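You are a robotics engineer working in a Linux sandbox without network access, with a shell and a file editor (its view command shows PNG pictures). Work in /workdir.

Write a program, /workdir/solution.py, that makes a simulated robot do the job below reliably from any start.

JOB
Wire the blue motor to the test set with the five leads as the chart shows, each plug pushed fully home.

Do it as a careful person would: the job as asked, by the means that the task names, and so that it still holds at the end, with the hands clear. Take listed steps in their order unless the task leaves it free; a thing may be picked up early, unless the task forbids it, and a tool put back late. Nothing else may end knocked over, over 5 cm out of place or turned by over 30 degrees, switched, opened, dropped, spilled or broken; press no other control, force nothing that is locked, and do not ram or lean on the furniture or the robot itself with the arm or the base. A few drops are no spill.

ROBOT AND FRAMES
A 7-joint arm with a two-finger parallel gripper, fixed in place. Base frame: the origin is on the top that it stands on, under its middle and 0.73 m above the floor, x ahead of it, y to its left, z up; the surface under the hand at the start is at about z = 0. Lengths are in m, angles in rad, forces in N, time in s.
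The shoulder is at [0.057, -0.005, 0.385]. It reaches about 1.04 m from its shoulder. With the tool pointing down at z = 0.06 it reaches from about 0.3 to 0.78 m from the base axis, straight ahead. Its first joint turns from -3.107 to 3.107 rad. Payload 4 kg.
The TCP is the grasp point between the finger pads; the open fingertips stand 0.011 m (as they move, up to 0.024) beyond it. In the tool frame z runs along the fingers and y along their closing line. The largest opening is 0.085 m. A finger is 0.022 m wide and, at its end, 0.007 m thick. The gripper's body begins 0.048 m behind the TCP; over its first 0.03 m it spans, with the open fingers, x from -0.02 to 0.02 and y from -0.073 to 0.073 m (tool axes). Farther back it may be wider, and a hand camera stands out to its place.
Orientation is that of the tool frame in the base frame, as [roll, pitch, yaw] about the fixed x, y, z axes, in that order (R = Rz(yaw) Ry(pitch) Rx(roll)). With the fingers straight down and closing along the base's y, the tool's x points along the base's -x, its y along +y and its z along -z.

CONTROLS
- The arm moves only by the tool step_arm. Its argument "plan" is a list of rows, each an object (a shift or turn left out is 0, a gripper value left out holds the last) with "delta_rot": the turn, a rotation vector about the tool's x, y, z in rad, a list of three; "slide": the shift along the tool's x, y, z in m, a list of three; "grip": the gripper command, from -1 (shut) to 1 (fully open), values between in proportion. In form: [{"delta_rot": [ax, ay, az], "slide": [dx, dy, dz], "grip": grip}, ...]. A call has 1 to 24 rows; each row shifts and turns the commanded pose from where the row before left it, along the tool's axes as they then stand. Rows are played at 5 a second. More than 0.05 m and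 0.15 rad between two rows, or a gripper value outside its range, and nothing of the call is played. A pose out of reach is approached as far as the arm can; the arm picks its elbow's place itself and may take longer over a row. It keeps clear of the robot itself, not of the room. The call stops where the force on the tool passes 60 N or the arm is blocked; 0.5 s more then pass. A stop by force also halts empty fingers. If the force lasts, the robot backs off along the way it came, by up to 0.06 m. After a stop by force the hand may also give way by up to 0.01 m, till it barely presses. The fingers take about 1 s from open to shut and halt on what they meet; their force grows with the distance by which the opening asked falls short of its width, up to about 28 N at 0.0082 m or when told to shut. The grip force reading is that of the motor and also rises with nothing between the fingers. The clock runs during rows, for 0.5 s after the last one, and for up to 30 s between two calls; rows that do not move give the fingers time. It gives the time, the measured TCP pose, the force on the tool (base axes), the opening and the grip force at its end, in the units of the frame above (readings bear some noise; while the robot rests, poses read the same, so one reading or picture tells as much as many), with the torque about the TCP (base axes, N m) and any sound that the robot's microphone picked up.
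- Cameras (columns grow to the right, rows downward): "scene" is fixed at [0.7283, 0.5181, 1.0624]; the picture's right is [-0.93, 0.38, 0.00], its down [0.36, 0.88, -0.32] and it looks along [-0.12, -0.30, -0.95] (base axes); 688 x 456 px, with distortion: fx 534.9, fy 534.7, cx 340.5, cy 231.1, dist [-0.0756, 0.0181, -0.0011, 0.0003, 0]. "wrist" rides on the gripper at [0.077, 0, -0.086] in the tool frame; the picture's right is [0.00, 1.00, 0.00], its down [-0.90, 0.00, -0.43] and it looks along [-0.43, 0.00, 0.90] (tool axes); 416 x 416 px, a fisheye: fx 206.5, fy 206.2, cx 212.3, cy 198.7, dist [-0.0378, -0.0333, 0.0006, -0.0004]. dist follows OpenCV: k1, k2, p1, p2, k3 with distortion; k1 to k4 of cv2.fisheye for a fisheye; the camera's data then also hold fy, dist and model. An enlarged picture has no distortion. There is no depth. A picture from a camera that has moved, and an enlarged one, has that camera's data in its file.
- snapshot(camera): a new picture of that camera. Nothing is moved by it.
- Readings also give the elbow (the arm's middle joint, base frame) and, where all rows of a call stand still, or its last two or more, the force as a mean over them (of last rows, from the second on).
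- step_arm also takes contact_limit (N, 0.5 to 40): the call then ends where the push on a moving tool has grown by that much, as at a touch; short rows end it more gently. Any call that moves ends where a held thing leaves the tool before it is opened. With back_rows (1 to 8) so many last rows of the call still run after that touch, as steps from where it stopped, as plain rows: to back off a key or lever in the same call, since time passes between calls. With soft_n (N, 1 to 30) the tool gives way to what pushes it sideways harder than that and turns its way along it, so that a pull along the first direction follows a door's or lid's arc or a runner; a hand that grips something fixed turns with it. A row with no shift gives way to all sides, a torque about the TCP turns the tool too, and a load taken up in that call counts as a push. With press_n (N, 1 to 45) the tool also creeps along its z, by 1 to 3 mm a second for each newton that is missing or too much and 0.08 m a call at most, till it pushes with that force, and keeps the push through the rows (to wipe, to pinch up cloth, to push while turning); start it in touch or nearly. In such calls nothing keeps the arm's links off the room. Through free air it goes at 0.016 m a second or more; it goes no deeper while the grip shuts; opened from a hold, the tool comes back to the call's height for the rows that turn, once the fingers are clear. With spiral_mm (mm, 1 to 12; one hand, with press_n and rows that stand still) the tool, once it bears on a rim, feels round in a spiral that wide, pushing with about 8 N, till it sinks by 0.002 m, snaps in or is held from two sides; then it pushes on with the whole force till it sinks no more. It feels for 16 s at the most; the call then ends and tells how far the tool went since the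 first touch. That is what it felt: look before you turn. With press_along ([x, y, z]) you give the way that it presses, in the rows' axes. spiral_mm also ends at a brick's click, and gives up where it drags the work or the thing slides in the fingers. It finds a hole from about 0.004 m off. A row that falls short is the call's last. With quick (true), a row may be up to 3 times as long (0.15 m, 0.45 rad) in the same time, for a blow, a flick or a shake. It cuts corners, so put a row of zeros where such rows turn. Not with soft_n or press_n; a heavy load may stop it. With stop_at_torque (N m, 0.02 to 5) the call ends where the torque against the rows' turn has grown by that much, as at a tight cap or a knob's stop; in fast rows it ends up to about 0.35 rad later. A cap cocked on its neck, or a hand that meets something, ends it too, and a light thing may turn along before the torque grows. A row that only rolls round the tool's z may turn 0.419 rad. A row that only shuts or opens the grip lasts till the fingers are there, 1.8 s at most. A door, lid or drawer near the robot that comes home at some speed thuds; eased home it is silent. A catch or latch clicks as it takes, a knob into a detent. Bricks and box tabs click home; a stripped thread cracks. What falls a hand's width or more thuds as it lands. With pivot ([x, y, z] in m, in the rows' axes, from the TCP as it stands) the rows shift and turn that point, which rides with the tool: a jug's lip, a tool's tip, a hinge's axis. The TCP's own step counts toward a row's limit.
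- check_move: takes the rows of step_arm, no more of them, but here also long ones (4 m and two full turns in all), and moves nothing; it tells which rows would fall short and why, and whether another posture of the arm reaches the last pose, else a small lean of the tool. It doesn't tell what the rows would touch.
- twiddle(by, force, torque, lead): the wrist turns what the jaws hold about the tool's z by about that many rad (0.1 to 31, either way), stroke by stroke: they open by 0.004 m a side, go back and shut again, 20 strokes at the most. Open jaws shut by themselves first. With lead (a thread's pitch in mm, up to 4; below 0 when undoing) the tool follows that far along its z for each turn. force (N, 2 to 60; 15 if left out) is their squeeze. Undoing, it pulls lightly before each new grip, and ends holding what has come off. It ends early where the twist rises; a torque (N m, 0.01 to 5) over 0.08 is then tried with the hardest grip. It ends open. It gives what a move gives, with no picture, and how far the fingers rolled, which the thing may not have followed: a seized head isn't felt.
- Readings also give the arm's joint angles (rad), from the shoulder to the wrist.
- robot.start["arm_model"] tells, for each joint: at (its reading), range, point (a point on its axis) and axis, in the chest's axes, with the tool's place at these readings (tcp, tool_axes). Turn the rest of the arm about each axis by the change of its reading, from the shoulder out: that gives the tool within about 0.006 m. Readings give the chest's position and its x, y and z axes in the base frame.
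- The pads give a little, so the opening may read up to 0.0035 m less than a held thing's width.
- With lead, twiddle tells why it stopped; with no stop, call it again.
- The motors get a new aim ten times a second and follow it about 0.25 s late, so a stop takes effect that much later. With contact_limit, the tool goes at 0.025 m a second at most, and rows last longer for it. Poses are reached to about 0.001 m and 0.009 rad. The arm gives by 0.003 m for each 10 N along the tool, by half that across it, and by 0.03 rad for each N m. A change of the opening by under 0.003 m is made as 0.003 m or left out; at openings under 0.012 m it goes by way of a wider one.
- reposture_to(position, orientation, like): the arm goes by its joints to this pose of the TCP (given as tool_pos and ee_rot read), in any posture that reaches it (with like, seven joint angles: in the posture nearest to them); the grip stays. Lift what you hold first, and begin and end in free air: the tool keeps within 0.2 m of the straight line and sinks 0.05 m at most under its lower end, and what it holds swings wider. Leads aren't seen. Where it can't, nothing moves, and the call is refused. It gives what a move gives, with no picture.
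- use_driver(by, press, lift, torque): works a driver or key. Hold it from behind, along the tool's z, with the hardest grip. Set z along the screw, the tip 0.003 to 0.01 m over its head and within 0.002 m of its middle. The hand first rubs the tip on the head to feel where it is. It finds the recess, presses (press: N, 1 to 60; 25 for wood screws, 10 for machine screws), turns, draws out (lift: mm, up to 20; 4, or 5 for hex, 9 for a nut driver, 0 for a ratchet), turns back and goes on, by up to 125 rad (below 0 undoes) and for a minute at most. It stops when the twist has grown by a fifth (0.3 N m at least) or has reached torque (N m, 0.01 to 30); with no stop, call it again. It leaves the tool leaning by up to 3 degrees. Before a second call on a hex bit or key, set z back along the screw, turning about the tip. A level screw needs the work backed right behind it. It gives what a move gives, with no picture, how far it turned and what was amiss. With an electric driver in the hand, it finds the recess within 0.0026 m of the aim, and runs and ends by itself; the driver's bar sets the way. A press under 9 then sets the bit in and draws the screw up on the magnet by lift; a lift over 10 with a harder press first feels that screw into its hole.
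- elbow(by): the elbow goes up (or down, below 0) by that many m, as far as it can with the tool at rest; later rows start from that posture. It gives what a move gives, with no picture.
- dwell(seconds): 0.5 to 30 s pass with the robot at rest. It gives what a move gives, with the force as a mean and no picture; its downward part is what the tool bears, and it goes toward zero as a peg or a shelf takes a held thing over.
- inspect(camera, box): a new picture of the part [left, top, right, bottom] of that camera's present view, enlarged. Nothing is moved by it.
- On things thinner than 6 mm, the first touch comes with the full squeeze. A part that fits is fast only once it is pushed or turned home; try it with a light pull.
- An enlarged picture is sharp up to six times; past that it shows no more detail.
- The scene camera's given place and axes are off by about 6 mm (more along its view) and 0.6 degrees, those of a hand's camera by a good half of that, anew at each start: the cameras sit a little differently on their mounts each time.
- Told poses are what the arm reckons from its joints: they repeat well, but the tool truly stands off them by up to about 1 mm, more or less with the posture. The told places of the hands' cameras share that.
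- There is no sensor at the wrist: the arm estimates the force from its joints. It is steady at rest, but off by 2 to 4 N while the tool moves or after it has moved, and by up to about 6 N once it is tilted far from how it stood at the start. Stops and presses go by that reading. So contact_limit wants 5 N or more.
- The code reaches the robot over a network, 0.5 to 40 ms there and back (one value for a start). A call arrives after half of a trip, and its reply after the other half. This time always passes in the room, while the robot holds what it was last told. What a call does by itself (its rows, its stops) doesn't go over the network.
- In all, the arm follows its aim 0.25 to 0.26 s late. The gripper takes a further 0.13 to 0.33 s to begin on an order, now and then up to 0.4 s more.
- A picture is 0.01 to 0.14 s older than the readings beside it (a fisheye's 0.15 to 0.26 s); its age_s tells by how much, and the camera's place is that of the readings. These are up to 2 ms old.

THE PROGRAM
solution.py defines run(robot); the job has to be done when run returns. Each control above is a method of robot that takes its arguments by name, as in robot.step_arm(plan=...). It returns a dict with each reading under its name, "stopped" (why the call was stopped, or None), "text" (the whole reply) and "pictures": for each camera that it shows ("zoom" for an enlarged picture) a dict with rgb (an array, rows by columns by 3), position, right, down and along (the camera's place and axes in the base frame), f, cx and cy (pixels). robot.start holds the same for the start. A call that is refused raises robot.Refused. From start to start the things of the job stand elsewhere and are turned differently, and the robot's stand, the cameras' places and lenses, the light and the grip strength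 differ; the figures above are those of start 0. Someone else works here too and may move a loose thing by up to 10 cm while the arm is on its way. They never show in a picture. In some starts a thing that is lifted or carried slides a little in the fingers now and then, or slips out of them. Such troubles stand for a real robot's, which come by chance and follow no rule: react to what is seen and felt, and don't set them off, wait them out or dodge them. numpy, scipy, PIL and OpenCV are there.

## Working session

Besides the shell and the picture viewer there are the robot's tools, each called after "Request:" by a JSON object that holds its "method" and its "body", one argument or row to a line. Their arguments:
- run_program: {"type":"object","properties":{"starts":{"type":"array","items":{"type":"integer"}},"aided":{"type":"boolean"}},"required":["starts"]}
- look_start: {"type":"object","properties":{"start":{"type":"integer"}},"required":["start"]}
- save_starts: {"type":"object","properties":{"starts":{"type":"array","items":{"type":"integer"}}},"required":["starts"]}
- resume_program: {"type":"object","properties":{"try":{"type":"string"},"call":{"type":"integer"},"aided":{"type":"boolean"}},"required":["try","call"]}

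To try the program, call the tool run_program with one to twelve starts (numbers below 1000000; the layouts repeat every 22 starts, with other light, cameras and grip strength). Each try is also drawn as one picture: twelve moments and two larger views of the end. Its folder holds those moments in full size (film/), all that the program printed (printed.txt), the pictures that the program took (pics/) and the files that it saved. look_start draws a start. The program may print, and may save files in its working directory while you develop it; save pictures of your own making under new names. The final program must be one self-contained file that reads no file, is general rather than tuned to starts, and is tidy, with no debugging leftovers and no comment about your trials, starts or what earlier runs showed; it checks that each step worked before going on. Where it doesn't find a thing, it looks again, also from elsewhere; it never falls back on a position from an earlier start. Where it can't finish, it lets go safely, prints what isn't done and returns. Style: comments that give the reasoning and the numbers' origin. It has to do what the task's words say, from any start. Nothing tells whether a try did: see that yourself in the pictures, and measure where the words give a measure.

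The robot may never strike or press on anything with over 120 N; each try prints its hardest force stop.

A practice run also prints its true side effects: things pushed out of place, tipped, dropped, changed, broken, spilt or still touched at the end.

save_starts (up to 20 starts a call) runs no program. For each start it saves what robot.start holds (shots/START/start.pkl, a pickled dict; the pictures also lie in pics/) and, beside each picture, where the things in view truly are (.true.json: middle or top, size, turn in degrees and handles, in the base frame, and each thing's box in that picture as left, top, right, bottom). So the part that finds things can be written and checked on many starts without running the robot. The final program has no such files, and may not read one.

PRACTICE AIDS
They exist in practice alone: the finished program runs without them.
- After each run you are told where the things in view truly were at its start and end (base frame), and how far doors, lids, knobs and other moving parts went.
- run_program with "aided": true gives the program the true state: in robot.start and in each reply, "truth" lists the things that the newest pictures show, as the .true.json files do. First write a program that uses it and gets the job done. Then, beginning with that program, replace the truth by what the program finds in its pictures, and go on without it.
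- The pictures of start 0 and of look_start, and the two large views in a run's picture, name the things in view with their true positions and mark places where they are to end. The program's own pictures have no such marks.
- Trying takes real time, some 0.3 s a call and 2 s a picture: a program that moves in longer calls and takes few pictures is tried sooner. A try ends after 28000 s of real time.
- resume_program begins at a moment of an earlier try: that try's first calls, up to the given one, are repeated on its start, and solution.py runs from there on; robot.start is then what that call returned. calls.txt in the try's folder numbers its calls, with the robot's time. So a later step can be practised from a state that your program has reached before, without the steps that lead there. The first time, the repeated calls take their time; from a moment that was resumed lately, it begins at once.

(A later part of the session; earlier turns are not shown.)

View /workdir/v/m.png

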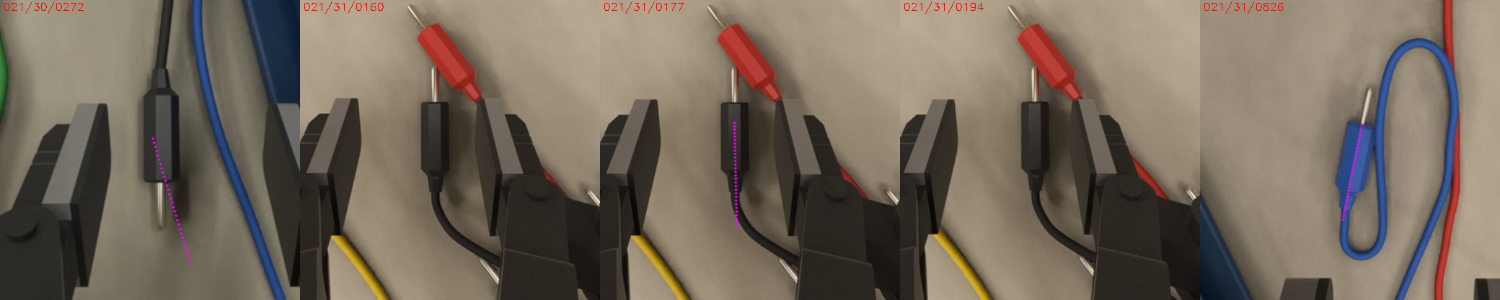

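```bash
cd /workdir; wc -l src/*.py; cat src/a_base.py
```

```text
  454 src/a_base.py
  215 src/b_see.py
  224 src/c_plugs.py
  229 src/d_job.py
  484 src/e_job.py
 1606 total
"""Wire the blue motor to the test set with the five leads.

The plugs lie flat but go in upright.  Each is therefore gripped with the hand
leaning back over its cable; a quarter turn later the plug hangs pin down, with
the hand leaning behind the sockets and the cable falling away to the front.
Everything is found with the wrist camera, whose mount is first measured on the
socket rings.  Poses are 4 x 4 matrices; lengths are in m, angles in rad.
"""
import contextlib
import functools
import itertools

import cv2
import numpy as np
from scipy.optimize import least_squares
from scipy.spatial.transform import Rotation

rad = np.radians
UP = np.array([0.0, 0.0, 1.0])

# The chart: lead colour -> (test set socket, motor socket).  The order suits the motor:
# the hand leans over its back row and toward the test set, so the front row (U2, Z1)
# comes first, and each row is filled from the shaft's side.
CHART = {"black": ("N1", "U2"), "yellow": ("CAP", "Z1"), "green": ("PE", "E"),
         "blue": ("N2", "Z2"), "red": ("L", "U1")}

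# Device frames sit in the middle of the socket panel: u (x) along the socket rows,
# v (y) toward the front, z up.  Sizes were measured in enlarged pictures.
MOTOR_SOCKETS = {"U1": (0.038, -0.018), "Z2": (0.0, -0.018), "E": (-0.038, -0.018),
                 "Z1": (0.019, 0.018), "U2": (-0.019, 0.018)}
SET_SOCKETS = {"L": (0.08, 0.037), "N1": (0.04, 0.037), "CAP": (0.0, 0.037),
               "N2": (-0.04, 0.037), "PE": (-0.08, 0.037)}
MOTOR_HEIGHT, SET_HEIGHT = 0.138, 0.070
RING_RADIUS = 0.0085

# A plug's frame sits on the front face of its eight-sided body, z along the pin.
PLUG_RADIUS, BODY, TAPER, PIN = 0.0065, 0.0296, 0.01, 0.016
CABLE_LENGTH, CABLE_RADIUS = 0.58, 0.002

# Tool frame: the camera is on its +x side.  Nearly shut, the pads end 0.024 m
# beyond the TCP; they are 0.022 m wide and 0.007 m thick there.
TIP_Z, PAD_HALF, PAD_THICK = 0.024, 0.011, 0.007
CAMERA_AT = np.array([0.077, 0.0, -0.086])
FULL_GAP = 0.085
# Angle between tool and pin.  At 42 degrees the hand clears the table by 0.04 m at
# the pick-up, and the camera clears the panel by as much at the socket.
SLANT = rad(42)


class Trouble(Exception):
    """A step didn't work; the caller looks again and makes a new attempt."""


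# ---------------------------------------------------------------- geometry

def turn(vector):
    return Rotation.from_rotvec(vector).as_matrix()


def rotvec(matrix):
    return Rotation.from_matrix(matrix).as_rotvec()


def frame(position=(0, 0, 0), rotation=np.eye(3)):
    pose = np.eye(4)
    pose[:3, :3], pose[:3, 3] = rotation, position
    return pose


def flat_frame(x, y, z, yaw):
    return frame((x, y, z), turn(UP * yaw))


def nudge(change):
    """The small motion given by three shifts and a rotation vector."""
    return frame(change[:3], turn(change[3:]))


def inverse(pose):
    return frame(-pose[:3, :3].T @ pose[:3, 3], pose[:3, :3].T)


def apply(pose, points):
    return np.asarray(points, float) @ pose[:3, :3].T + pose[:3, 3]


def shifted(pose, shift):
    return frame(pose[:3, 3] + shift, pose[:3, :3])


def raised_to(pose, z):
    return shifted(pose, UP * max(0.0, z - pose[2, 3]))


def blend(a, b, part):
    between = turn(part * rotvec(a[:3, :3].T @ b[:3, :3]))
    return frame(a[:3, 3] + part * (b[:3, 3] - a[:3, 3]), a[:3, :3] @ between)


def apart(a, b):
    """Distance and angle between two poses."""
    return np.linalg.norm(b[:3, 3] - a[:3, 3]), np.linalg.norm(rotvec(a[:3, :3].T @ b[:3, :3]))


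def in_steps(start, way, step=0.04, angle=0.13):
    """The poses after `start` on straight lines through `way`."""
    poses = []
    for a, b in zip([start] + list(way), way):
        distance, swing = apart(a, b)
        count = int(max(1, np.ceil(distance / step), np.ceil(swing / angle)))
        poses += [blend(a, b, (i + 1) / count) for i in range(count)]
    return poses


def bearing(vector):
    return np.arctan2(vector[1], vector[0])


def wrap(angle):
    return (angle + np.pi) % (2 * np.pi) - np.pi


def hand_rotation(side, tilt):
    """Fingers down with the camera toward the bearing `side`, then tilted that way."""
    return turn(UP * side) @ np.diag([1.0, -1.0, -1.0]) @ turn([0, tilt, 0])


def lying_plug(x, y, yaw, z=PLUG_RADIUS):
    """A plug flat on the bench, with its x up and its pin toward the bearing `yaw`."""
    return frame((x, y, z), hand_rotation(yaw, np.pi / 2))


# ---------------------------------------------------------------- what the hand can hit

@functools.lru_cache(maxsize=None)
def hand_points(gap):
    """Points on the hand's outline, 0.01 m apart or less, in the tool frame."""
    inner = gap / 2
    # Blocks as (x from, x to, y from, y to, z from, z to), mirrored in y; taken from
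    # side and front views of the hand.
    blocks = [(-PAD_HALF, PAD_HALF, inner, inner + PAD_THICK, 0.014, TIP_Z),
              (-PAD_HALF, PAD_HALF, inner, inner + 0.013, -0.015, 0.014),
              (-0.015, 0.015, inner, inner + 0.034, -0.030, -0.015),
              (-0.015, 0.015, inner, 0.050 + inner / 2, -0.048, -0.030),
              (-0.016, 0.016, 0.0, 0.065 + inner / 5, -0.085, -0.048),
              (-0.021, 0.021, 0.0, 0.043, -0.103, -0.060),
              (-0.055, -0.032, 0.0, 0.022, -0.127, -0.084),     # box opposite the camera
              (0.063, 0.099, 0.0, 0.014, -0.120, -0.084),       # camera
              (0.035, 0.079, 0.0, 0.047, -0.167, -0.139)]       # vision module
    points = []
    for block in blocks:
        axes = [np.linspace(a, b, int(np.ceil((b - a) / 0.01)) + 1)
                for a, b in zip(block[::2], block[1::2])]
        grid = np.array(list(itertools.product(*axes)))
        on_face = np.isclose(grid, block[::2]) | np.isclose(grid, block[1::2])
        points += [grid[on_face.sum(1) >= 2] * (1, side, 1) for side in (1, -1)]
    around = np.linspace(0, 2 * np.pi, 16, endpoint=False)
    points += [np.c_[0.039 * np.cos(around), 0.039 * np.sin(around), np.full(16, z)]
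               for z in np.arange(-0.103, -0.26, -0.015)]
    return np.vstack(points)


class Box:
    def __init__(self, pose, low, high):
        low, high = np.array(low, float), np.array(high, float)
        self.pose = pose @ frame((low + high) / 2)
        self.half = (high - low) / 2

    def distance(self, points):
        out = np.abs((points - self.pose[:3, 3]) @ self.pose[:3, :3]) - self.half
        return np.linalg.norm(np.maximum(out, 0), axis=-1) + np.minimum(out.max(-1), 0)

    def corners(self):
        return apply(self.pose, self.half * list(itertools.product((-1, 1), repeat=3)))


def finger_boxes(pose, gap):
    """Boxes that hold all that the camera sees of the hand; opening draws the tips back."""
    tip = TIP_Z + 0.002 - 0.013 * (gap / FULL_GAP) ** 2
    blocks = [((-0.013, gap / 2 - 0.002, -0.02), (0.013, gap / 2 + 0.015, tip)),
              ((-0.02, gap / 2 - 0.012, -0.09), (0.02, 0.08, tip - 0.036)),
              ((-0.03, 0.0, -0.12), (0.03, 0.08, -0.045))]
    return [Box(pose @ frame(rotation=turn(UP * half)), low, high) for low, high in blocks for half in (0, np.pi)]


def clearance(boxes, points):
    return np.min([box.distance(points) for box in boxes], axis=0)


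def hand_clearance(boxes, poses, gap):
    """For each tool pose, the least distance from the hand to the boxes."""
    poses = np.asarray(poses)
    points = hand_points(round(gap, 3)) @ poses[:, :3, :3].transpose(0, 2, 1) + poses[:, None, :3, 3]
    return clearance(boxes, points).min(1)


# The robot's own stand (plate and pole) is fixed in the base frame.
STAND = [Box(frame(), (-0.10, -0.135, 0.0), (0.135, 0.225, 0.105)),
         Box(frame(), (-0.085, 0.135, 0.1), (-0.025, 0.195, 1.2))]
BENCH = Box(frame(), (-2, -2, -1), (2, 2, 0))
CABLE_ZONE = Box(frame(), (-2, -2, -1), (2, 2, 0.215))     # seated cables arch up to here


class Device:
    """The motor or the test set: its pose, its sockets and which of them are wired."""

    def __init__(self, name, height, sockets, solids):
        self.name, self.height, self.sockets, self.solids = name, height, sockets, solids
        self.pose = None
        self.wired = {}

    def socket(self, name):
        return self.pose @ frame((*self.sockets[name], 0))

    def boxes(self):
        return [Box(self.pose, low, high) for low, high in self.solids]

    def plug_boxes(self):
        """Seated plugs with their tapers; the cables above them give way."""
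        return [Box(self.socket(name), (-half, -half, 0), (half, half, top))
                for name in self.wired for half, top in ((PLUG_RADIUS, BODY), (0.004, BODY + TAPER + 0.004))]


def new_motor():
    return Device("motor", MOTOR_HEIGHT, MOTOR_SOCKETS, [
        ((-0.058, -0.045, -0.04), (0.058, 0.045, 0.0)),           # terminal box
        ((-0.085, -0.058, -0.138), (0.113, 0.058, -0.045)),       # body, lower part
        ((-0.085, -0.042, -0.05), (0.113, 0.042, -0.02)),         # body, upper part
        ((-0.054, -0.062, -0.138), (0.054, 0.062, -0.128)),       # feet
        ((-0.114, -0.007, -0.086), (-0.08, 0.007, -0.071))])      # shaft


def new_test_set():
    return Device("test set", SET_HEIGHT, SET_SOCKETS, [((-0.12, -0.07, -0.07), (0.12, 0.07, 0.0))])


# ---------------------------------------------------------------- the arm

class ArmModel:
    """Kinematics for many postures at once, to foresee where straight moves lead."""

    def __init__(self, start):
        model, chest = start["arm_model"], np.array(start["chest position"])
        self.at = np.array(model["at"])
        self.low, self.high = np.array(model["range"]).T
        self.points = np.array(model["point"]) + chest
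        self.axes = np.array(model["axis"]) / np.linalg.norm(model["axis"], axis=1)[:, None]
        self.tool = frame(np.array(model["tcp"]) + chest,
                          Rotation.from_matrix(np.array(model["tool_axes"]).T).as_matrix())

    def forward(self, q):
        """Tool position and rotation, and each joint's point and axis."""
        rotation, shift = np.tile(np.eye(3), (len(q), 1, 1)), np.zeros((len(q), 3))
        points, axes = [], []
        for point, axis, angle in zip(self.points, self.axes, (q - self.at).T):
            points.append(rotation @ point + shift)
            axes.append(rotation @ axis)
            rotation = rotation @ turn(angle[:, None] * axis)
            shift = points[-1] - rotation @ point
        return (rotation @ self.tool[:3, 3] + shift, rotation @ self.tool[:3, :3],
                np.stack(points, 1), np.stack(axes, 1))

    def solve(self, q, pose, rounds):
        """Least joint motion to the pose, as the robot does it; also tells who got there."""
        for _ in range(rounds):
            position, rotation, points, axes = self.forward(q)
            # Angles count as the arc that they make at 0.3 m, the length of the hand.
            error = np.c_[pose[:3, 3] - position, 0.3 * rotvec(pose[:3, :3] @ rotation.transpose(0, 2, 1))]
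            jacobian = np.concatenate([np.cross(axes, position[:, None] - points), 0.3 * axes], 2)
            normal = jacobian.transpose(0, 2, 1) @ jacobian + 2e-4 * np.eye(6)
            step = (jacobian @ np.linalg.solve(normal, error[..., None]))[..., 0]
            step *= 0.4 / np.maximum(0.4, np.abs(step).max(1, keepdims=True))
            q = np.clip(q + step, self.low, self.high)
        return q, np.linalg.norm(error, axis=1) < 0.002

    def room(self, q, boxes):
        """Clearance of the links (0.05 m thick), and margin to the joints' ends."""
        points = self.forward(q)[2]
        # Upper arm, forearm and the first half of the wrist; the rest counts as hand.
        links = np.stack([points[:, a] + part * length * (points[:, b] - points[:, a])
                          for a, b, length in ((2, 3, 1), (3, 5, 1), (5, 6, 0.5)) for part in (0.25, 0.5, 0.75, 1)], 1)
        # A straight elbow is an end, too: the arm's reach ends there.
        margin = np.minimum(np.minimum(q - self.low, self.high - q).min(1), 0.7 * (np.abs(q[:, 3]) - 0.2))
        return clearance(boxes, links).min(1) - 0.05, margin

    def follow(self, q, poses, boxes):
        """Postures at the end of the poses, and each run's merit (-inf where it fails)."""
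        q, merit = q.copy(), np.full(len(q), np.inf)
        for pose in poses:
            alive = np.flatnonzero(merit > -np.inf)
            if not len(alive):
                break
            ahead, there = self.solve(q[alive], pose, 4)
            free, margin = self.room(ahead, boxes)
            # A leap of a joint means a singular posture, where the real arm may go another way.
            leap = np.abs(ahead - q[alive]).max(1)
            good = there & (free > 0.012) & (margin > 0.06) & (leap < 0.55)
            here = np.minimum.reduce([free / 0.08, margin / 0.35, (0.6 - leap) / 0.3, np.ones(len(alive))])
            merit[alive] = np.minimum(merit[alive], np.where(good, here, -np.inf))
            q[alive] = ahead
        return q, merit

    def postures(self, pose):
        """A spread of postures for the pose: elbow swung either way, wrist flipped or not."""
        toward = bearing(pose[:3, 3] - 0.3 * pose[:3, 2])
        seeds = np.array([(toward + 0.55 * swing, 0.8, swing, 1.5, roll, bend, spin)
                          for swing in (-1.2, -0.6, 0.0, 0.6, 1.2) for roll in (-2.2, 0.0, 2.2)
                          for bend in (-1.0, 1.0) for spin in (-2.0, 0.0, 2.0)])
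        q, there = self.solve(seeds, pose, 25)
        return q[there & (q[:, 1] > -0.3)]


class Arm:
    """The robot's controls in terms of poses."""

    def __init__(self, robot):
        self.robot = robot
        self.reading = robot.start
        self.model = ArmModel(robot.start)
        self.wall = None
        self.sounds = ""        # all that was heard since someone cleared it

    @property
    def pose(self):
        return frame(self.reading["tool_pos"], Rotation.from_euler("xyz", self.reading["ee_rot"]).as_matrix())

    @property
    def joints(self):
        return np.array([self.reading["joint angles"]])

    @property
    def gap(self):
        return self.reading["finger_gap"]

    @property
    def force(self):
        return np.array(self.reading["contact_force"])

    @staticmethod
    def rows(poses):
        steps = [inverse(a) @ b for a, b in zip(poses, poses[1:])]
        return [{"slide": step[:3, 3].tolist(), "delta_rot": rotvec(step[:3, :3]).tolist()} for step in steps]

    def play(self, rows, **options):
        """Play rows; False if the call was stopped."""
        self.reading = self.robot.step_arm(plan=rows, **options)
        self.sounds += "".join(line for line in self.reading["text"].splitlines() if line.startswith("heard"))
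        return not self.reading["stopped"]

    def wall_room(self, poses):
        """The links' least distance from the wall, from here through the poses."""
        if self.wall is None:
            return np.inf
        postures = [self.joints]
        for pose in poses:
            postures.append(self.model.solve(postures[-1], pose, 3)[0])
        return self.model.room(np.vstack(postures[1:]), [self.wall])[0].min()

    def attempt(self, way, step=0.04, angle=0.13, **options):
        """Go through the poses on straight lines; False if the arm was stopped on the way."""
        poses = in_steps(self.pose, way, step, angle)
        rows = self.rows([self.pose] + poses)
        while rows:
            # The arm picks its elbow's place itself, and the model foresees that (to 0.03 m)
            # only for some 0.2 m.  So it goes in parts, and the elbow is raised off the wall.
            count = min(24, round(0.2 / step))
            if self.wall_room(poses[:count]) < 0.0:
                with contextlib.suppress(self.robot.Refused):
                    self.reading = self.robot.elbow(by=0.15)
                if self.wall_room(poses[:count]) < min(-0.02, self.wall_room([self.pose]) - 0.002):
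                    return False
            if not self.play(rows[:count], **options):
                return False
            rows, poses = rows[count:], poses[count:]
        return True

    def move(self, way, **options):
        if not self.attempt(way, **options):
            raise Trouble(f"the arm stopped: {self.reading['stopped'] or 'its elbow is at the wall'}")
        distance, angle = apart(self.pose, way[-1])
        if distance > 0.008 or angle > 0.05:
            raise Trouble("the arm fell short")

    def settle_at(self, pose, within=0.0006):
        """Move, then take out what joint friction leaves (about 0.001 m)."""
        for _ in range(4):
            self.move([pose], step=0.02)
            if apart(self.pose, pose)[0] < within:
                break

    def reaches(self, way):
        """The robot's own verdict on a way from here; it knows its body better than the model."""
        return not self.robot.check_move(plan=self.rows([self.pose] + list(way))[:24]).get("would fall short")

    def open_to(self, gap):
        self.play([{"grip": 2 * gap / FULL_GAP - 1}])

    def rest(self, seconds=0.5):
        self.reading = self.robot.dwell(seconds=seconds)

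    def swing(self, path):
        """Go by joints through the postures, in stages too short for the robot to take another way."""
        here = self.joints[0]
        for joints, following in zip(path, [*path[1:], np.inf]):
            if np.abs(following - here).max() > 0.9:
                here = joints
                position, rotation = (part[0] for part in self.model.forward(joints[None])[:2])
                try:
                    self.reading = self.robot.reposture_to(
                        position=position.tolist(), orientation=Rotation.from_matrix(rotation).as_euler("xyz").tolist(),
                        like=joints.tolist())
                except self.robot.Refused:
                    return False
                if self.reading["stopped"]:
                    raise Trouble(f"the arm stopped: {self.reading['stopped']}")
        return True

    def swing_path(self, goal, boxes):
        """Postures from here to the goal that keep off everything, or None."""
        parts = np.linspace(0, 1, 25)[1:, None]
        # An arm that starts too near to something must still be able to leave.
        least = min(0.01, self.model.room(self.joints, boxes)[0][0] - 0.003)
        for lift in (0.0, 0.3, 0.6):        # of the shoulder, half way
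            path = self.joints + parts * (goal - self.joints) - lift * np.sin(np.pi * parts) * np.eye(7)[1]
            poses = [frame(*pose) for pose in zip(*self.model.forward(path)[:2])]
            if (self.model.room(path, boxes)[0].min() > least
                    and hand_clearance(boxes + [CABLE_ZONE], poses, self.gap).min() > 0.012):
                return path
        return None

    def best_merit(self, way, boxes):
        return self.model.follow(self.model.postures(way[0]), in_steps(way[0], way), boxes)[1].max(initial=-np.inf)

    def travel(self, way, boxes, least=0.0):
        """Go to way[0] in a posture that does all the rest with the `least` merit; False if there is none."""
        model, rest, there = self.model, in_steps(way[0], way), in_steps(self.pose, way[:1])
        straight, merit = model.follow(self.joints, there, boxes)
        if (merit[0] > 0.3 and model.follow(straight, rest, boxes)[1][0] > max(least, 0.6)
                and hand_clearance(boxes, there, self.gap).min() > 0.01 and self.reaches(way)):
            self.move(way[:1])
            if model.follow(self.joints, rest, boxes)[1][0] > max(least, 0.3):
                return True
        q = np.vstack([straight, model.postures(way[0])])
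        merit = model.follow(q, rest, boxes)[1]
        if merit.max() <= least:
            return False
        # Among equals: the elbow high, and little way to go.
        liking = merit + 0.5 * model.forward(q)[2][:, 3, 2] - 0.03 * np.abs(q - self.joints).sum(1)
        paths = (self.swing_path(q[i], boxes) for i in np.argsort(-liking)[:15] if merit[i] > least)
        for path in itertools.islice((path for path in paths if path is not None), 3):
            if self.swing(path) and self.reaches(way):
                self.move(way[:1])
                return True
        return False
```

```bash
cd /workdir; cat src/e_job.py
```

```text
# ---------------------------------------------------------------- the job

HOVER = 0.045           # height above a grip for the last look
LOOK_GAP = 0.04         # the fingers leave the plug and its surroundings in view
HIGH = PIN + 0.095      # height above a seat at which the pin passes over the arches of seated cables
OVER = PIN + 0.06       # height above a seat from which the rings are measured
BACK_OFF = frame((0, 0, -0.04))     # along the fingers, this takes the pads off a seated plug


class Grip:
    """A way to take a lying plug, or a piece of its cable.

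    The pads meet it `back` behind its front face, tilted by `tilt` toward the camera's
    side (the pin's, unless `flip`) and rolled by `roll` about the plug.  They open to
    `gap`, and their lowest corner comes down to `floor` above the bench.
    """

    def __init__(self, back, gap, tilt=np.pi / 2 - SLANT, roll=0.0, flip=False, floor=0.0):
        self.back, self.gap, self.tilt, self.roll, self.flip, self.floor = back, gap, tilt, roll, flip, floor

    def pose(self, plug):
        sink = (plug[2, 3] - self.floor - (self.gap / 2 + PAD_THICK) * abs(np.sin(self.roll))) / np.cos(self.roll)
        # The plug's axis cuts a chord off the pad's lowest corner; its middle is the grip point.
        slope = np.tan(max(self.tilt, 1e-3))
        ahead = (min(sink / slope, 2 * PAD_HALF) - sink * slope) / 2
        point = np.array([-PAD_HALF, 0, TIP_Z]) + turn([0, -self.tilt, 0]) @ (ahead, 0, -sink)
        rotation = turn(plug[:3, 2] * self.roll) @ hand_rotation(bearing(plug[:3, 2]) + np.pi * self.flip, self.tilt)
        return frame(apply(plug, (0, 0, -self.back)) - rotation @ point, rotation)

    def along(self):
        """The stretch of the plug beside which the pads are lower than a cable's top."""
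        reach = 0.0055 if self.tilt > 0.5 else PAD_HALF
        return -self.back + np.linspace(-reach, reach, 12)

    def lands_free(self, plug):
        """Whether the pads come down on bare bench, and shut without catching a cable."""
        across = np.arange(plug.pose[2, 3] + 0.0025, self.gap / 2 + PAD_THICK + 0.0005, 0.001)
        return plug.view.clutter(plug.pose, np.r_[across, -across], self.along(), but=plug.colour) < 0.85

    def is_crossed(self, plug):
        """Whether another cable lies across the plug just there."""
        return plug.view.clutter(plug.pose, (-0.003, 0.0, 0.003), self.along(), but=plug.colour) > 0.85


# Grips from which a plug can go straight into its socket.  Nearer than 0.018 m to the
# front the pads would meet the panel, farther than 0.024 m they would leave the body.
FINE_GRIPS = [Grip(back, gap) for gap in (0.022, 0.018) for back in (0.021, 0.024, 0.018)]
# Grips that only serve to move a plug to a bare spot, the best first.  A tilt adds reach,
# a roll leans the hand off a device, and a floor keeps the pads above cables.
TILTS = ((0, False), (20, False), (0, True), (20, True), (35, False), (48, False), (35, True))
BODY_GRIPS = [Grip(back, 0.018, rad(tilt), rad(roll), flip, floor)
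              for rolls, floor in (((0,), 0.0), ((12, -12), 0.0), ((0,), 0.0045))
              for tilt, flip in TILTS for back in (0.015, 0.023, 0.008) for roll in rolls if tilt <= 20 or not floor]
CABLE_GRIPS = [Grip(0.0, 0.013, rad(tilt), flip=flip) for tilt, flip in TILTS[:5]]


class Wiring(Cell):
    def __init__(self, robot):
        super().__init__(robot)
        self.trail = []         # while a lead is held: the poses that lead back to where it lay
        self.misses = []        # tool poses of grips that didn't work

    def has_missed(self, pose):
        return any(distance < 0.007 and angle < 0.2 for distance, angle in (apart(pose, miss) for miss in self.misses))

    def tether_allows(self, colour, points, length):
        """Whether the points are in reach of that much cable from the lead's seated plug, if it has one."""
        tops = [apply(device.socket(name), UP * (BODY + TAPER)) for device in self.devices
                for name, wired in device.wired.items() if wired == colour]
        # The bends at both ends and round the devices take up 0.08 m.
        return np.all([np.linalg.norm(points - top, axis=-1) < length - 0.08 for top in tops], axis=0)

    def neighbours_clear(self, grip, plug):
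        """The least distance from the hand, in the grip's pose, to other loose plugs."""
        boxes = [box for other in self.loose if np.linalg.norm(other.middle - plug[:3, 3]) < 0.15
                 for box in other.boxes()]
        return hand_clearance(boxes, [grip.pose(plug)], grip.gap).min() if boxes else 1.0

    def descent(self, grip, plug):
        """The way down to a grip and the hand's least distance to the devices on it."""
        pose = grip.pose(plug)
        way = [aloft(pose), shifted(pose, UP * HOVER), pose]
        boxes = self.obstacles()
        return way, min(hand_clearance(boxes, in_steps(way[0], way[1:2]), LOOK_GAP).min(),
                        hand_clearance(boxes, in_steps(way[1], way[2:], step=0.015), grip.gap).min())

    def seats(self, device, socket, held):
        """The plug's poses at home, with the tool's, in which the hand clears seated plugs.

        The hand always leans back: at the front or sides its camera would hook a cable.
        """
        for lean in rad([-90, -75, -105, -60, -120, -45]):
            home = device.socket(socket) @ frame(rotation=hand_rotation(lean, 0))
            seat = home @ inverse(held)
            way = in_steps(shifted(seat, UP * OVER), [seat, seat @ BACK_OFF], step=0.01)
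            if hand_clearance(self.obstacles() + [BENCH], way, 0.02).min() > 0.001:
                yield lean, seat

    def sweep(self, device, seat):
        """Poses with the pin just clear of the panel, from behind the socket to before it.

        Seated cables arch over their neighbours, and would get pinched under a plug that
        came straight down.  Coming from behind, the plug pushes them away to the front.
        """
        poses = [shifted(seat, UP * (PIN + 0.002) + device.pose[:3, 1] * v) for v in (-0.025, -0.018, -0.01, 0, 0.009)]
        free = np.minimum(*(hand_clearance(self.obstacles(), [shifted(pose, UP * z) for pose in poses], 0.013)
                            for z in (0.0, OVER - PIN)))
        return [pose for pose, room in zip(poses, free) if room > 0.003] or poses[3:4]

    def carries(self, start, device, seat, held):
        """Ways from a grip to above a seat; the plug comes in from the front, trailing its cable."""
        lift, behind = shifted(start, UP * 0.03), self.sweep(device, seat)[0]
        front = shifted(seat, UP * HIGH + device.pose[:3, 1] * 0.09)
        for swing, rise in ((0.5, 0.6), (0.2, 0.85), (0.0, 0.85), (0.2, 1.2)):
            middle = frame(blend(lift, front, 0.6)[:3, 3], blend(lift, front, swing)[:3, :3])
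            middle[2, 3] = lift[2, 3] + rise * (front[2, 3] - lift[2, 3])
            way = [lift, middle, front, raised_to(behind, front[2, 3]), raised_to(behind, seat[2, 3] + OVER)]
            poses = in_steps(lift, way[1:], step=0.02)
            tips = np.array([apply(pose @ held, (0, 0, PIN)) for pose in poses])
            if min(hand_clearance(self.obstacles(), poses, 0.013).min(), clearance(self.obstacles(), tips).min()) > 0.003:
                yield way

    def routes(self, grip, plug, device, socket):
        """Whole ways from a grip to the socket, each with the hand's lean there and the carry."""
        start = grip.pose(plug)
        held = inverse(start) @ plug
        for lean, seat in self.seats(device, socket, held):
            for carry in itertools.islice(self.carries(start, device, seat, held), 2):
                yield [start] + carry + [self.sweep(device, seat)[0], seat, seat @ BACK_OFF], lean, carry

    def approach(self, lead_in, routes):
        """Go to the start of `lead_in` in a posture that does for it and one of the routes; returns that, or None."""
        for least in (0.55, 0.3, 0.0):
            for route in routes:
                if self.arm.travel(lead_in + route[0], self.obstacles() + [BENCH], least):
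                    return route
        return None

    def take(self, plug, device, socket):
        """Take a plug where it lies, if it can go straight to its socket from there.

        Returns its pose in the hand, the hand's lean at the socket and the carry, or None.
        """
        def suits(grip):
            # A neighbour that is brushed by a millimetre just rolls aside.
            return (grip.lands_free(plug) and not grip.is_crossed(plug) and not self.has_missed(grip.pose(plug.pose))
                    and self.neighbours_clear(grip, plug.pose) > -0.001 and self.descent(grip, plug.pose)[1] > 0.005)

        grip = next(filter(suits, FINE_GRIPS), None)
        route = grip and self.approach(self.descent(grip, plug.pose)[0], list(self.routes(grip, plug.pose, device, socket)))
        if not route:
            self.debug("noroute" if grip else "nogrip", [(int(g.lands_free(plug)), int(g.is_crossed(plug)), round(1000 * self.neighbours_clear(g, plug.pose)), round(1000 * self.descent(g, plug.pose)[1])) for g in FINE_GRIPS[3:4]])
            return None
        return self.pick_up(self.look_again(plug, grip).pose, grip), *route[1:]

    def look_again(self, plug, grip):
        """From above the plug: go down till the camera is close, and tell exactly where the plug is."""
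        self.arm.open_to(LOOK_GAP)
        self.arm.move([shifted(grip.pose(plug.pose), UP * HOVER)])
        self.arm.rest()
        seen = self.look_closer(plug)
        if not seen or np.linalg.norm(seen.middle - plug.middle) > 0.008 or abs(wrap(seen.yaw - plug.yaw)) > 0.25:
            raise Trouble(f"the {plug.colour} plug is not where it was")
        return seen

    def shut_on(self, piece, grip):
        """From just above a plug or a piece of cable: go down and shut.  Returns its pose in the hand."""
        arm, pose = self.arm, grip.pose(piece)
        # A touch on the bench fixes the plug's depth in the pads better than the told pose does.
        arm.attempt([shifted(pose, -UP * (0.0 if grip.floor else 0.004))], step=0.004, contact_limit=7)
        if arm.pose[2, 3] - pose[2, 3] > 0.0028:
            raise Trouble("the fingers landed on something")
        arm.open_to(0)
        self.trail = [arm.pose]
        if abs(arm.gap - 2 * piece[2, 3]) > 0.002:
            raise Trouble("the fingers didn't get the lead alone")
        return inverse(pose) @ piece

    def pick_up(self, piece, grip):
        arm, pose = self.arm, grip.pose(piece)
        self.misses.append(pose)
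        arm.open_to(grip.gap)
        arm.move([shifted(pose, UP * 0.03)])
        arm.settle_at(shifted(pose, UP * 0.016))
        held = self.shut_on(piece, grip)
        self.misses.pop()
        return held

    def carry(self, way):
        self.trail += way
        self.arm.move(way, step=0.025, angle=0.1)

    def lower(self, pose):
        self.arm.attempt([shifted(pose, UP * 0.001)], step=0.005, contact_limit=7)

    def let_go(self):
        self.arm.open_to(min(self.arm.gap + 0.009, FULL_GAP))
        self.trail = []
        self.arm.attempt([shifted(self.arm.pose, UP * 0.03)], step=0.015)

    def bare_spots(self, plug, device, socket):
        """Poses near the plug from which it could go straight to its socket, the best first."""
        way_out = bearing(self.bench[:3, 0]) + (np.pi if device is self.motor else 0)
        shifts = np.arange(-0.2, 0.201, 0.01)
        trials = np.array(list(itertools.product(shifts, shifts, rad([0, 15, -15, 30, -30]))))
        fronts = apply(flat_frame(*plug.pose[:3, 3], way_out), trials * (1, 1, 0))
        pins = np.c_[np.cos(way_out + trials[:, 2]), np.sin(way_out + trials[:, 2]), np.zeros(len(trials))]
        # The pads need 0.02 m to each side of the body, the pin and the tail half as much.
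        along, need = np.array([(0.012, 0.01), (-0.008, 0.017), (-0.02, 0.021), (-0.032, 0.019), (-0.05, 0.008)]).T
        points = fronts[:, None] + along[:, None] * pins[:, None]
        spare = (self.overview.bare_radius(points, plug.colour) - need).min(1)
        inland = -self.on_bench(points)[..., 1].max(1)
        # Sideways is best: forward drags the cable, and back lays it in loops.  Every grip
        # reaches from 0.33 to 0.76 m.
        radius = np.linalg.norm(fronts, axis=1)
        merit = (np.minimum(spare, 0.012) - 0.08 * np.hypot(1.2 * trials[:, 0], trials[:, 1]) - 0.008 * np.abs(trials[:, 2])
                 + 0.15 * np.minimum(inland, 0.09) - 0.05 * np.abs(radius - np.clip(radius, 0.33, 0.76)))
        # A lead that is loose at both ends may slide off the bench if its slack bulges over the edge.
        is_fast = any(plug.colour in each.wired.values() for each in self.devices)
        slack = 0.2 if is_fast else -self.on_bench(plug.middle)[1] - 0.02
        allowed = ((spare > -0.003) & (inland > 0.045) & (trials[:, 0] > -slack)
                   & self.tether_allows(plug.colour, points[:, -1], CABLE_LENGTH)
                   & (np.hypot(*trials[:, :2].T) + 0.05 * np.abs(trials[:, 2]) > 0.015))
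        grip, judged = FINE_GRIPS[0], []
        for i in np.flatnonzero(allowed)[np.argsort(-merit[allowed])]:
            spot = lying_plug(*fronts[i, :2], way_out + trials[i, 2])
            if (all(np.linalg.norm(fronts[i] - other) > 0.035 for other in judged)
                    and hand_clearance(self.obstacles(), [grip.pose(spot)], grip.gap).min() > 0.015):
                judged.append(fronts[i])
                if any(self.arm.best_merit(way, self.obstacles() + [BENCH]) > 0.25
                       for way, _, _ in self.routes(grip, spot, device, socket)):
                    yield spot

    def holds(self, plug):
        """Ways to take a lead in order to move its plug, the surest first.

        Each is a grip, what it takes, and how far that lies behind the plug's front.
        """
        def risk(hold):
            grip, piece, back = hold
            return (max(0.0, 0.001 - self.neighbours_clear(grip, piece.pose)) / 0.001 + 3 * grip.is_crossed(piece)
                    + (1 + 4 * grip.tilt if grip.floor else 3 * (not grip.lands_free(piece)))
                    + 4 * self.has_missed(grip.pose(piece.pose)) + 5 * back * (1 + 2 * grip.tilt))

        def feasible(hold):
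            way, room = self.descent(hold[0], hold[1].pose)
            return room > 0.004 and self.arm.best_merit(way, self.obstacles() + [BENCH]) > 0

        holds = sorted(((grip, plug, 0.0) for grip in BODY_GRIPS), key=risk)
        yield from filter(feasible, [hold for hold in holds if risk(hold) < 2])
        holds = [hold for hold in holds if risk(hold) >= 2]
        holds += [(grip, piece, back) for back, piece in self.look_along(plug)[1::2] for grip in CABLE_GRIPS]
        yield from filter(feasible, sorted(holds, key=risk))

    def way_aside(self, grip, piece, back, spot):
        """The way on which a hold brings its plug to the spot, or None."""
        start, end = grip.pose(piece.pose), grip.pose(spot @ frame((piece.pose[2, 3] - spot[2, 3], 0, -back)))
        if back:
            # Hanging by its cable the plug touches down pin first, and is laid as the hand goes back.
            over = shifted(end, UP * (back + PIN) + spot[:3, 2] * (back + PIN))
            way = [shifted(start, UP * 0.02), raised_to(blend(start, over, 0.5), over[2, 3] + 0.015),
                   shifted(over, UP * 0.01), shifted(end, UP * 0.015), end]
            ways = [way] if self.tether_allows(piece.colour, over[:3, 3], CABLE_LENGTH + 0.06 - back) else []
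        else:
            # The last bit goes pin first, which lays the cable straight behind the plug.
            before = shifted(end, UP * 0.025 - spot[:3, 2] * 0.02)
            ways = [[shifted(start, UP * 0.025), before, shifted(end, UP * 0.01), end],
                    [aloft(start), aloft(before), before, shifted(end, UP * 0.01), end]]
        return next((way for way in ways
                     if hand_clearance(self.obstacles(), in_steps(way[0], way, step=0.02), grip.gap).min() > 0.004), None)

    @staticmethod
    def pivot(grip, spot):
        """Poses from a grip on the plug at the spot to the first fine grip, with the pads just off the bench."""
        stages = np.linspace(*[(each.back, each.gap, each.tilt, each.roll) for each in (grip, FINE_GRIPS[0])], 4)
        return [shifted(Grip(*stage).pose(spot), UP * 0.002) for stage in stages[1:]]

    def regrip(self, grip, spot):
        """Change to a fine grip.  The pads stay round the plug, or its cable would swing it back."""
        fine = FINE_GRIPS[0]
        for _ in range(3):
            self.arm.open_to(0.017)
            self.arm.move(self.pivot(grip, spot))
            meant = self.shut_on(spot, fine)
            slip = (inverse(meant) @ self.held_pose(meant))[2, 3]
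            self.debug("slip", round(slip * 1000, 1))
            if abs(slip) < 0.0025:
                return meant
            grip, spot = fine, spot @ frame(UP * slip)
        raise Trouble("the cable keeps drawing the plug out of the pads")

    def take_aside(self, plug, device, socket):
        """Move a plug to a bare spot.  Returns as take() does; None if the plug had to be let go there."""
        spots = list(itertools.islice(self.bare_spots(plug, device, socket), 4))
        for (grip, piece, back), spot in ((hold, spot) for hold in self.holds(plug) for spot in spots):
            down, way = self.descent(grip, piece.pose)[0], self.way_aside(grip, piece, back, spot)
            if not way:
                continue
            route = None if back or grip.flip else self.approach(
                down + way + self.pivot(grip, spot), list(self.routes(FINE_GRIPS[0], spot, device, socket))[:3])
            if route or self.arm.travel(down + way, self.obstacles() + [BENCH]):
                self.debug("rough", vars(grip), self.on_bench([plug.pose[:3, 3], piece.pose[:3, 3], spot[:3, 3]])[:, :2].round(2).tolist())
                self.pick_up((piece if back else self.look_again(plug, grip)).pose, grip)
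                self.carry(way[:-1])
                self.lower(way[-1])
                if route:
                    self.trail = [way[-1]]
                    return self.regrip(grip, spot), *route[1:]
                self.let_go()
                return None
        raise Trouble(f"there is no way to get at the {plug.colour} plug")

    def rakes(self, plug):
        """Ways on which the shut fingers come down behind a plug, or else on it, and draw it into the open."""
        body = apply(plug.pose, (0, 0, -0.02)) * (1, 1, 0)
        towards = bearing(self.bench[:3, 1]) + rad(np.arange(0, 360, 20))
        outs = np.c_[np.cos(towards), np.sin(towards), np.zeros(len(towards))]
        gain = clearance(self.obstacles(), body + 0.035 * outs) - clearance(self.obstacles(), body)
        for behind, i, lean, camera in itertools.product((0.011, -0.003), np.argsort(-gain)[:5], rad([0, 20]), (-1, 1)):
            # The hand shows its narrow side to what is in the way, and may lean away from it.
            rotation = hand_rotation(bearing(camera * outs[i]), -camera * lean)
            start = frame(body - behind * outs[i] - rotation @ (camera * PAD_HALF, 0, TIP_Z), rotation)
            way = [aloft(start), shifted(start, UP * 0.02), start, shifted(start, outs[i] * 0.04)]
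            if gain[i] > 0.015 and hand_clearance(self.obstacles(), in_steps(way[0], way, step=0.015), 0.0).min() > 0.003:
                yield way

    def rake(self, plug):
        """Draw out a plug that lies too near to something for any grip; False if it doesn't, or can't be."""
        if any(self.descent(grip, plug.pose)[1] > 0.004 for grip in BODY_GRIPS if not grip.floor):
            return False
        arm = self.arm
        for way in self.rakes(plug):
            if not self.has_missed(way[2]) and arm.travel(way, self.obstacles() + [BENCH]):
                self.misses.append(way[2])
                arm.open_to(0)
                arm.move(way[1:2])
                arm.settle_at(way[1])
                arm.attempt([shifted(way[2], -UP * 0.003)], step=0.004, contact_limit=7)
                height = arm.pose[2, 3] - way[2][2, 3]
                self.debug("rake", round(height, 4), self.on_bench(plug.middle)[:2].round(2).tolist())
                # It clears the bench by 0.001 m, or bears on the plug by as much.
                lift = UP * (height + (0.001 if height < 0.003 else -0.001))
                arm.attempt([shifted(pose, lift) for pose in way[2:]], step=0.005, contact_limit=15)
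                return True
        return False

    def held_pose(self, held):
        """The plug's pose in the hand, as the camera sees it now."""
        plug = self.arm.pose @ held
        picture = self.enlarge(apply(plug, plug_patch((-0.012, 0.012), (-BODY - 0.012, PIN + 0.004))))
        return inverse(self.arm.pose) @ fit_held(picture, plug)

    def remeasure(self, device, socket):
        """Correct the device's pose by its free rings, seen in the posture in which the plug goes in."""
        free = sorted((name for name in device.sockets if name not in device.wired),
                      key=lambda name: np.linalg.norm(np.subtract(device.sockets[name], device.sockets[socket])))
        picture, rings = self.read_rings(device, 0.005, free[:3])
        if not rings:       # a cable may hide the last one; the pin will tell
            self.debug("norings")
            return
        pose, misfit = fit_panel(picture, device, rings, np.array([0.003, 0.003, 0.0005, 0.001, 0.001, 0.005]))
        if misfit > 0.0004:
            raise Trouble(f"the sockets of the {device.name} don't fit their pattern")
        self.debug("rings", list(rings), device.socket(socket), pose @ frame((*device.sockets[socket], 0)))
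        device.pose = pose

    def enter(self, device, seat):
        """Put the pin into the hole, and tell whether it went in; `seat` is the tool's pose with the plug home."""
        arm = self.arm

        def depth():
            return PIN + seat[2, 3] - arm.pose[2, 3]

        sweep = self.sweep(device, seat)
        if not arm.attempt([shifted(sweep[0], UP * 0.004)], step=0.005, contact_limit=15):
            return False
        arm.attempt([sweep[0], sweep[-1]], step=0.005, contact_limit=8)
        arm.settle_at(shifted(seat, UP * (PIN + 0.003)))
        # The pin slides in for 0.009 m against 6 N at most, so more force means it is on the rim.
        arm.attempt([shifted(seat, UP * (PIN - 0.008))], step=0.002, contact_limit=10)
        if depth() < 0.002:
            self.debug("spiral", round(depth(), 4))
            arm.play([{}] * 3, press_n=10, spiral_mm=4, press_along=(arm.pose[:3, :3].T @ -UP).tolist())
        return depth() > 0.002

    def push_home(self):
        """Push the entered plug till its catch snaps, and tell whether it did."""
        arm, start = self.arm, self.arm.pose
        # The catch takes about 18 N, and the outstretched arm gives by up to 0.015 m under 30 N.
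        arm.attempt([shifted(start, -UP * 0.032)], step=0.002, contact_limit=28)
        self.debug("push", "snap" in arm.sounds, round((arm.pose[2, 3] - start[2, 3]) * 1000, 1))
        # In giving, the arm also presses sideways, which can wedge the pin.  Small circles free it.
        for radius, force in ((0.001, 25), (0.0018, 28), (0.0012, 33)):
            if "snap" in arm.sounds or arm.pose[2, 3] < start[2, 3] - 0.014:
                break
            circle = [shifted(arm.pose, radius * np.array([np.cos(part), np.sin(part), 0])) for part in rad(np.arange(0, 360, 45))]
            arm.play(arm.rows([arm.pose] + circle + [arm.pose]), press_n=force, press_along=(start[:3, :3].T @ -UP).tolist())
            self.debug("circle", "snap" in arm.sounds, round((arm.pose[2, 3] - start[2, 3]) * 1000, 1), arm.force.tolist())
        return "snap" in arm.sounds

    def draw_out(self, seat):
        """Draw the pin straight out; never so hard that the device comes along."""
        arm = self.arm
        arm.attempt([shifted(arm.pose, UP * 0.002)], step=0.002)
        drawn = arm.attempt([raised_to(arm.pose, seat[2, 3] + PIN + 0.01)], step=0.003, contact_limit=18)
        if not drawn or arm.gap < 0.011:
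            self.let_go()
            raise Trouble("the plug is stuck short of home")

    def wire(self, colour, device, socket, meant, lean, carry):
        """Take the plug in the hand to its socket and push it home; `meant` is its pose in the hand."""
        arm = self.arm
        self.carry(carry)
        for _ in range(3):
            arm.rest()
            self.remeasure(device, socket)
            held = self.held_pose(meant)
            self.debug("over", meant, held)
            seat = device.socket(socket) @ frame(rotation=hand_rotation(lean, 0)) @ inverse(held)
            # 0.005 m of depth stand for a swing of 15 degrees, more than the hole can right.
            if abs((inverse(meant) @ held)[0, 3]) > 0.005 or hand_clearance(device.boxes(), [seat], 0.013).min() < 0:
                raise Trouble("the plug has slid in the fingers")
            arm.sounds = ""
            if self.enter(device, seat) and self.push_home():
                arm.open_to(0.022)
                self.trail, device.wired[socket] = [], colour
                arm.attempt([arm.pose @ BACK_OFF], step=0.02)
                return
            self.draw_out(seat)
            arm.move([raised_to(arm.pose, carry[-1][2, 3]), carry[-1]], step=0.02)
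        raise Trouble("the plug doesn't go home")

    def recover(self):
        """Take a lead that is still held back to where it lay, and free the hand."""
        arm = self.arm
        if self.trail and arm.gap > 0.002:
            nearest = int(np.argmin([apart(arm.pose, pose)[0] for pose in self.trail]))
            if nearest == 0 or arm.attempt(self.trail[nearest:0:-1], step=0.005, angle=0.03, contact_limit=18):
                self.lower(self.trail[0])
            self.let_go()
        self.trail = []
        self.rise()

    def connect(self, colour, device, socket, attempts):
        """Get a plug of that colour into the socket, if it takes no more than so many attempts."""
        for _ in range(attempts):
            if socket in device.wired:
                return
            self.debug("=====", colour, device.name)
            try:
                plug = self.find_plug(colour, device)
                taken = self.take(plug, device, socket)
                if not taken and not self.rake(plug):
                    taken = self.take_aside(plug, device, socket)
                if taken:
                    self.wire(colour, device, socket, *taken)
            except Trouble as trouble:
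                self.debug("TROUBLE", trouble)
                self.recover()

    def last_look(self):
        for device in self.devices:
            middle = apply(device.pose, (*np.mean(list(device.sockets.values()), axis=0), 0.015))
            for side, tilt in ((-90, 0), (90, 0), (-70, 0)):
                side = bearing(device.pose[:3, 0]) + rad(side)
                if self.go_to(view_pose(middle, 0.26, side + rad(swing), rad(tilt), rad(-8)) for swing in (0, 30, -30)):
                    self.enlarge(np.array([apply(device.socket(name), [(-0.012, -0.012, 0), (0.012, 0.012, 0.045)]) for name in device.sockets]).reshape(-1, 3))

    def work(self):
        self.survey()
        self.measure_edge()
        # Lead by lead: a cable that is fast at both ends can't be swept away by the next.  The
        # test set comes first, as its lower panel takes up too little cable to drag the other plug.
        for colour, sockets in CHART.items():
            for attempts in (4, 3):
                for device, socket in zip((self.test_set, self.motor), sockets):
                    self.connect(colour, device, socket, attempts)
        self.last_look()
        self.rise()

    def debug(self, *a):
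        pass
```

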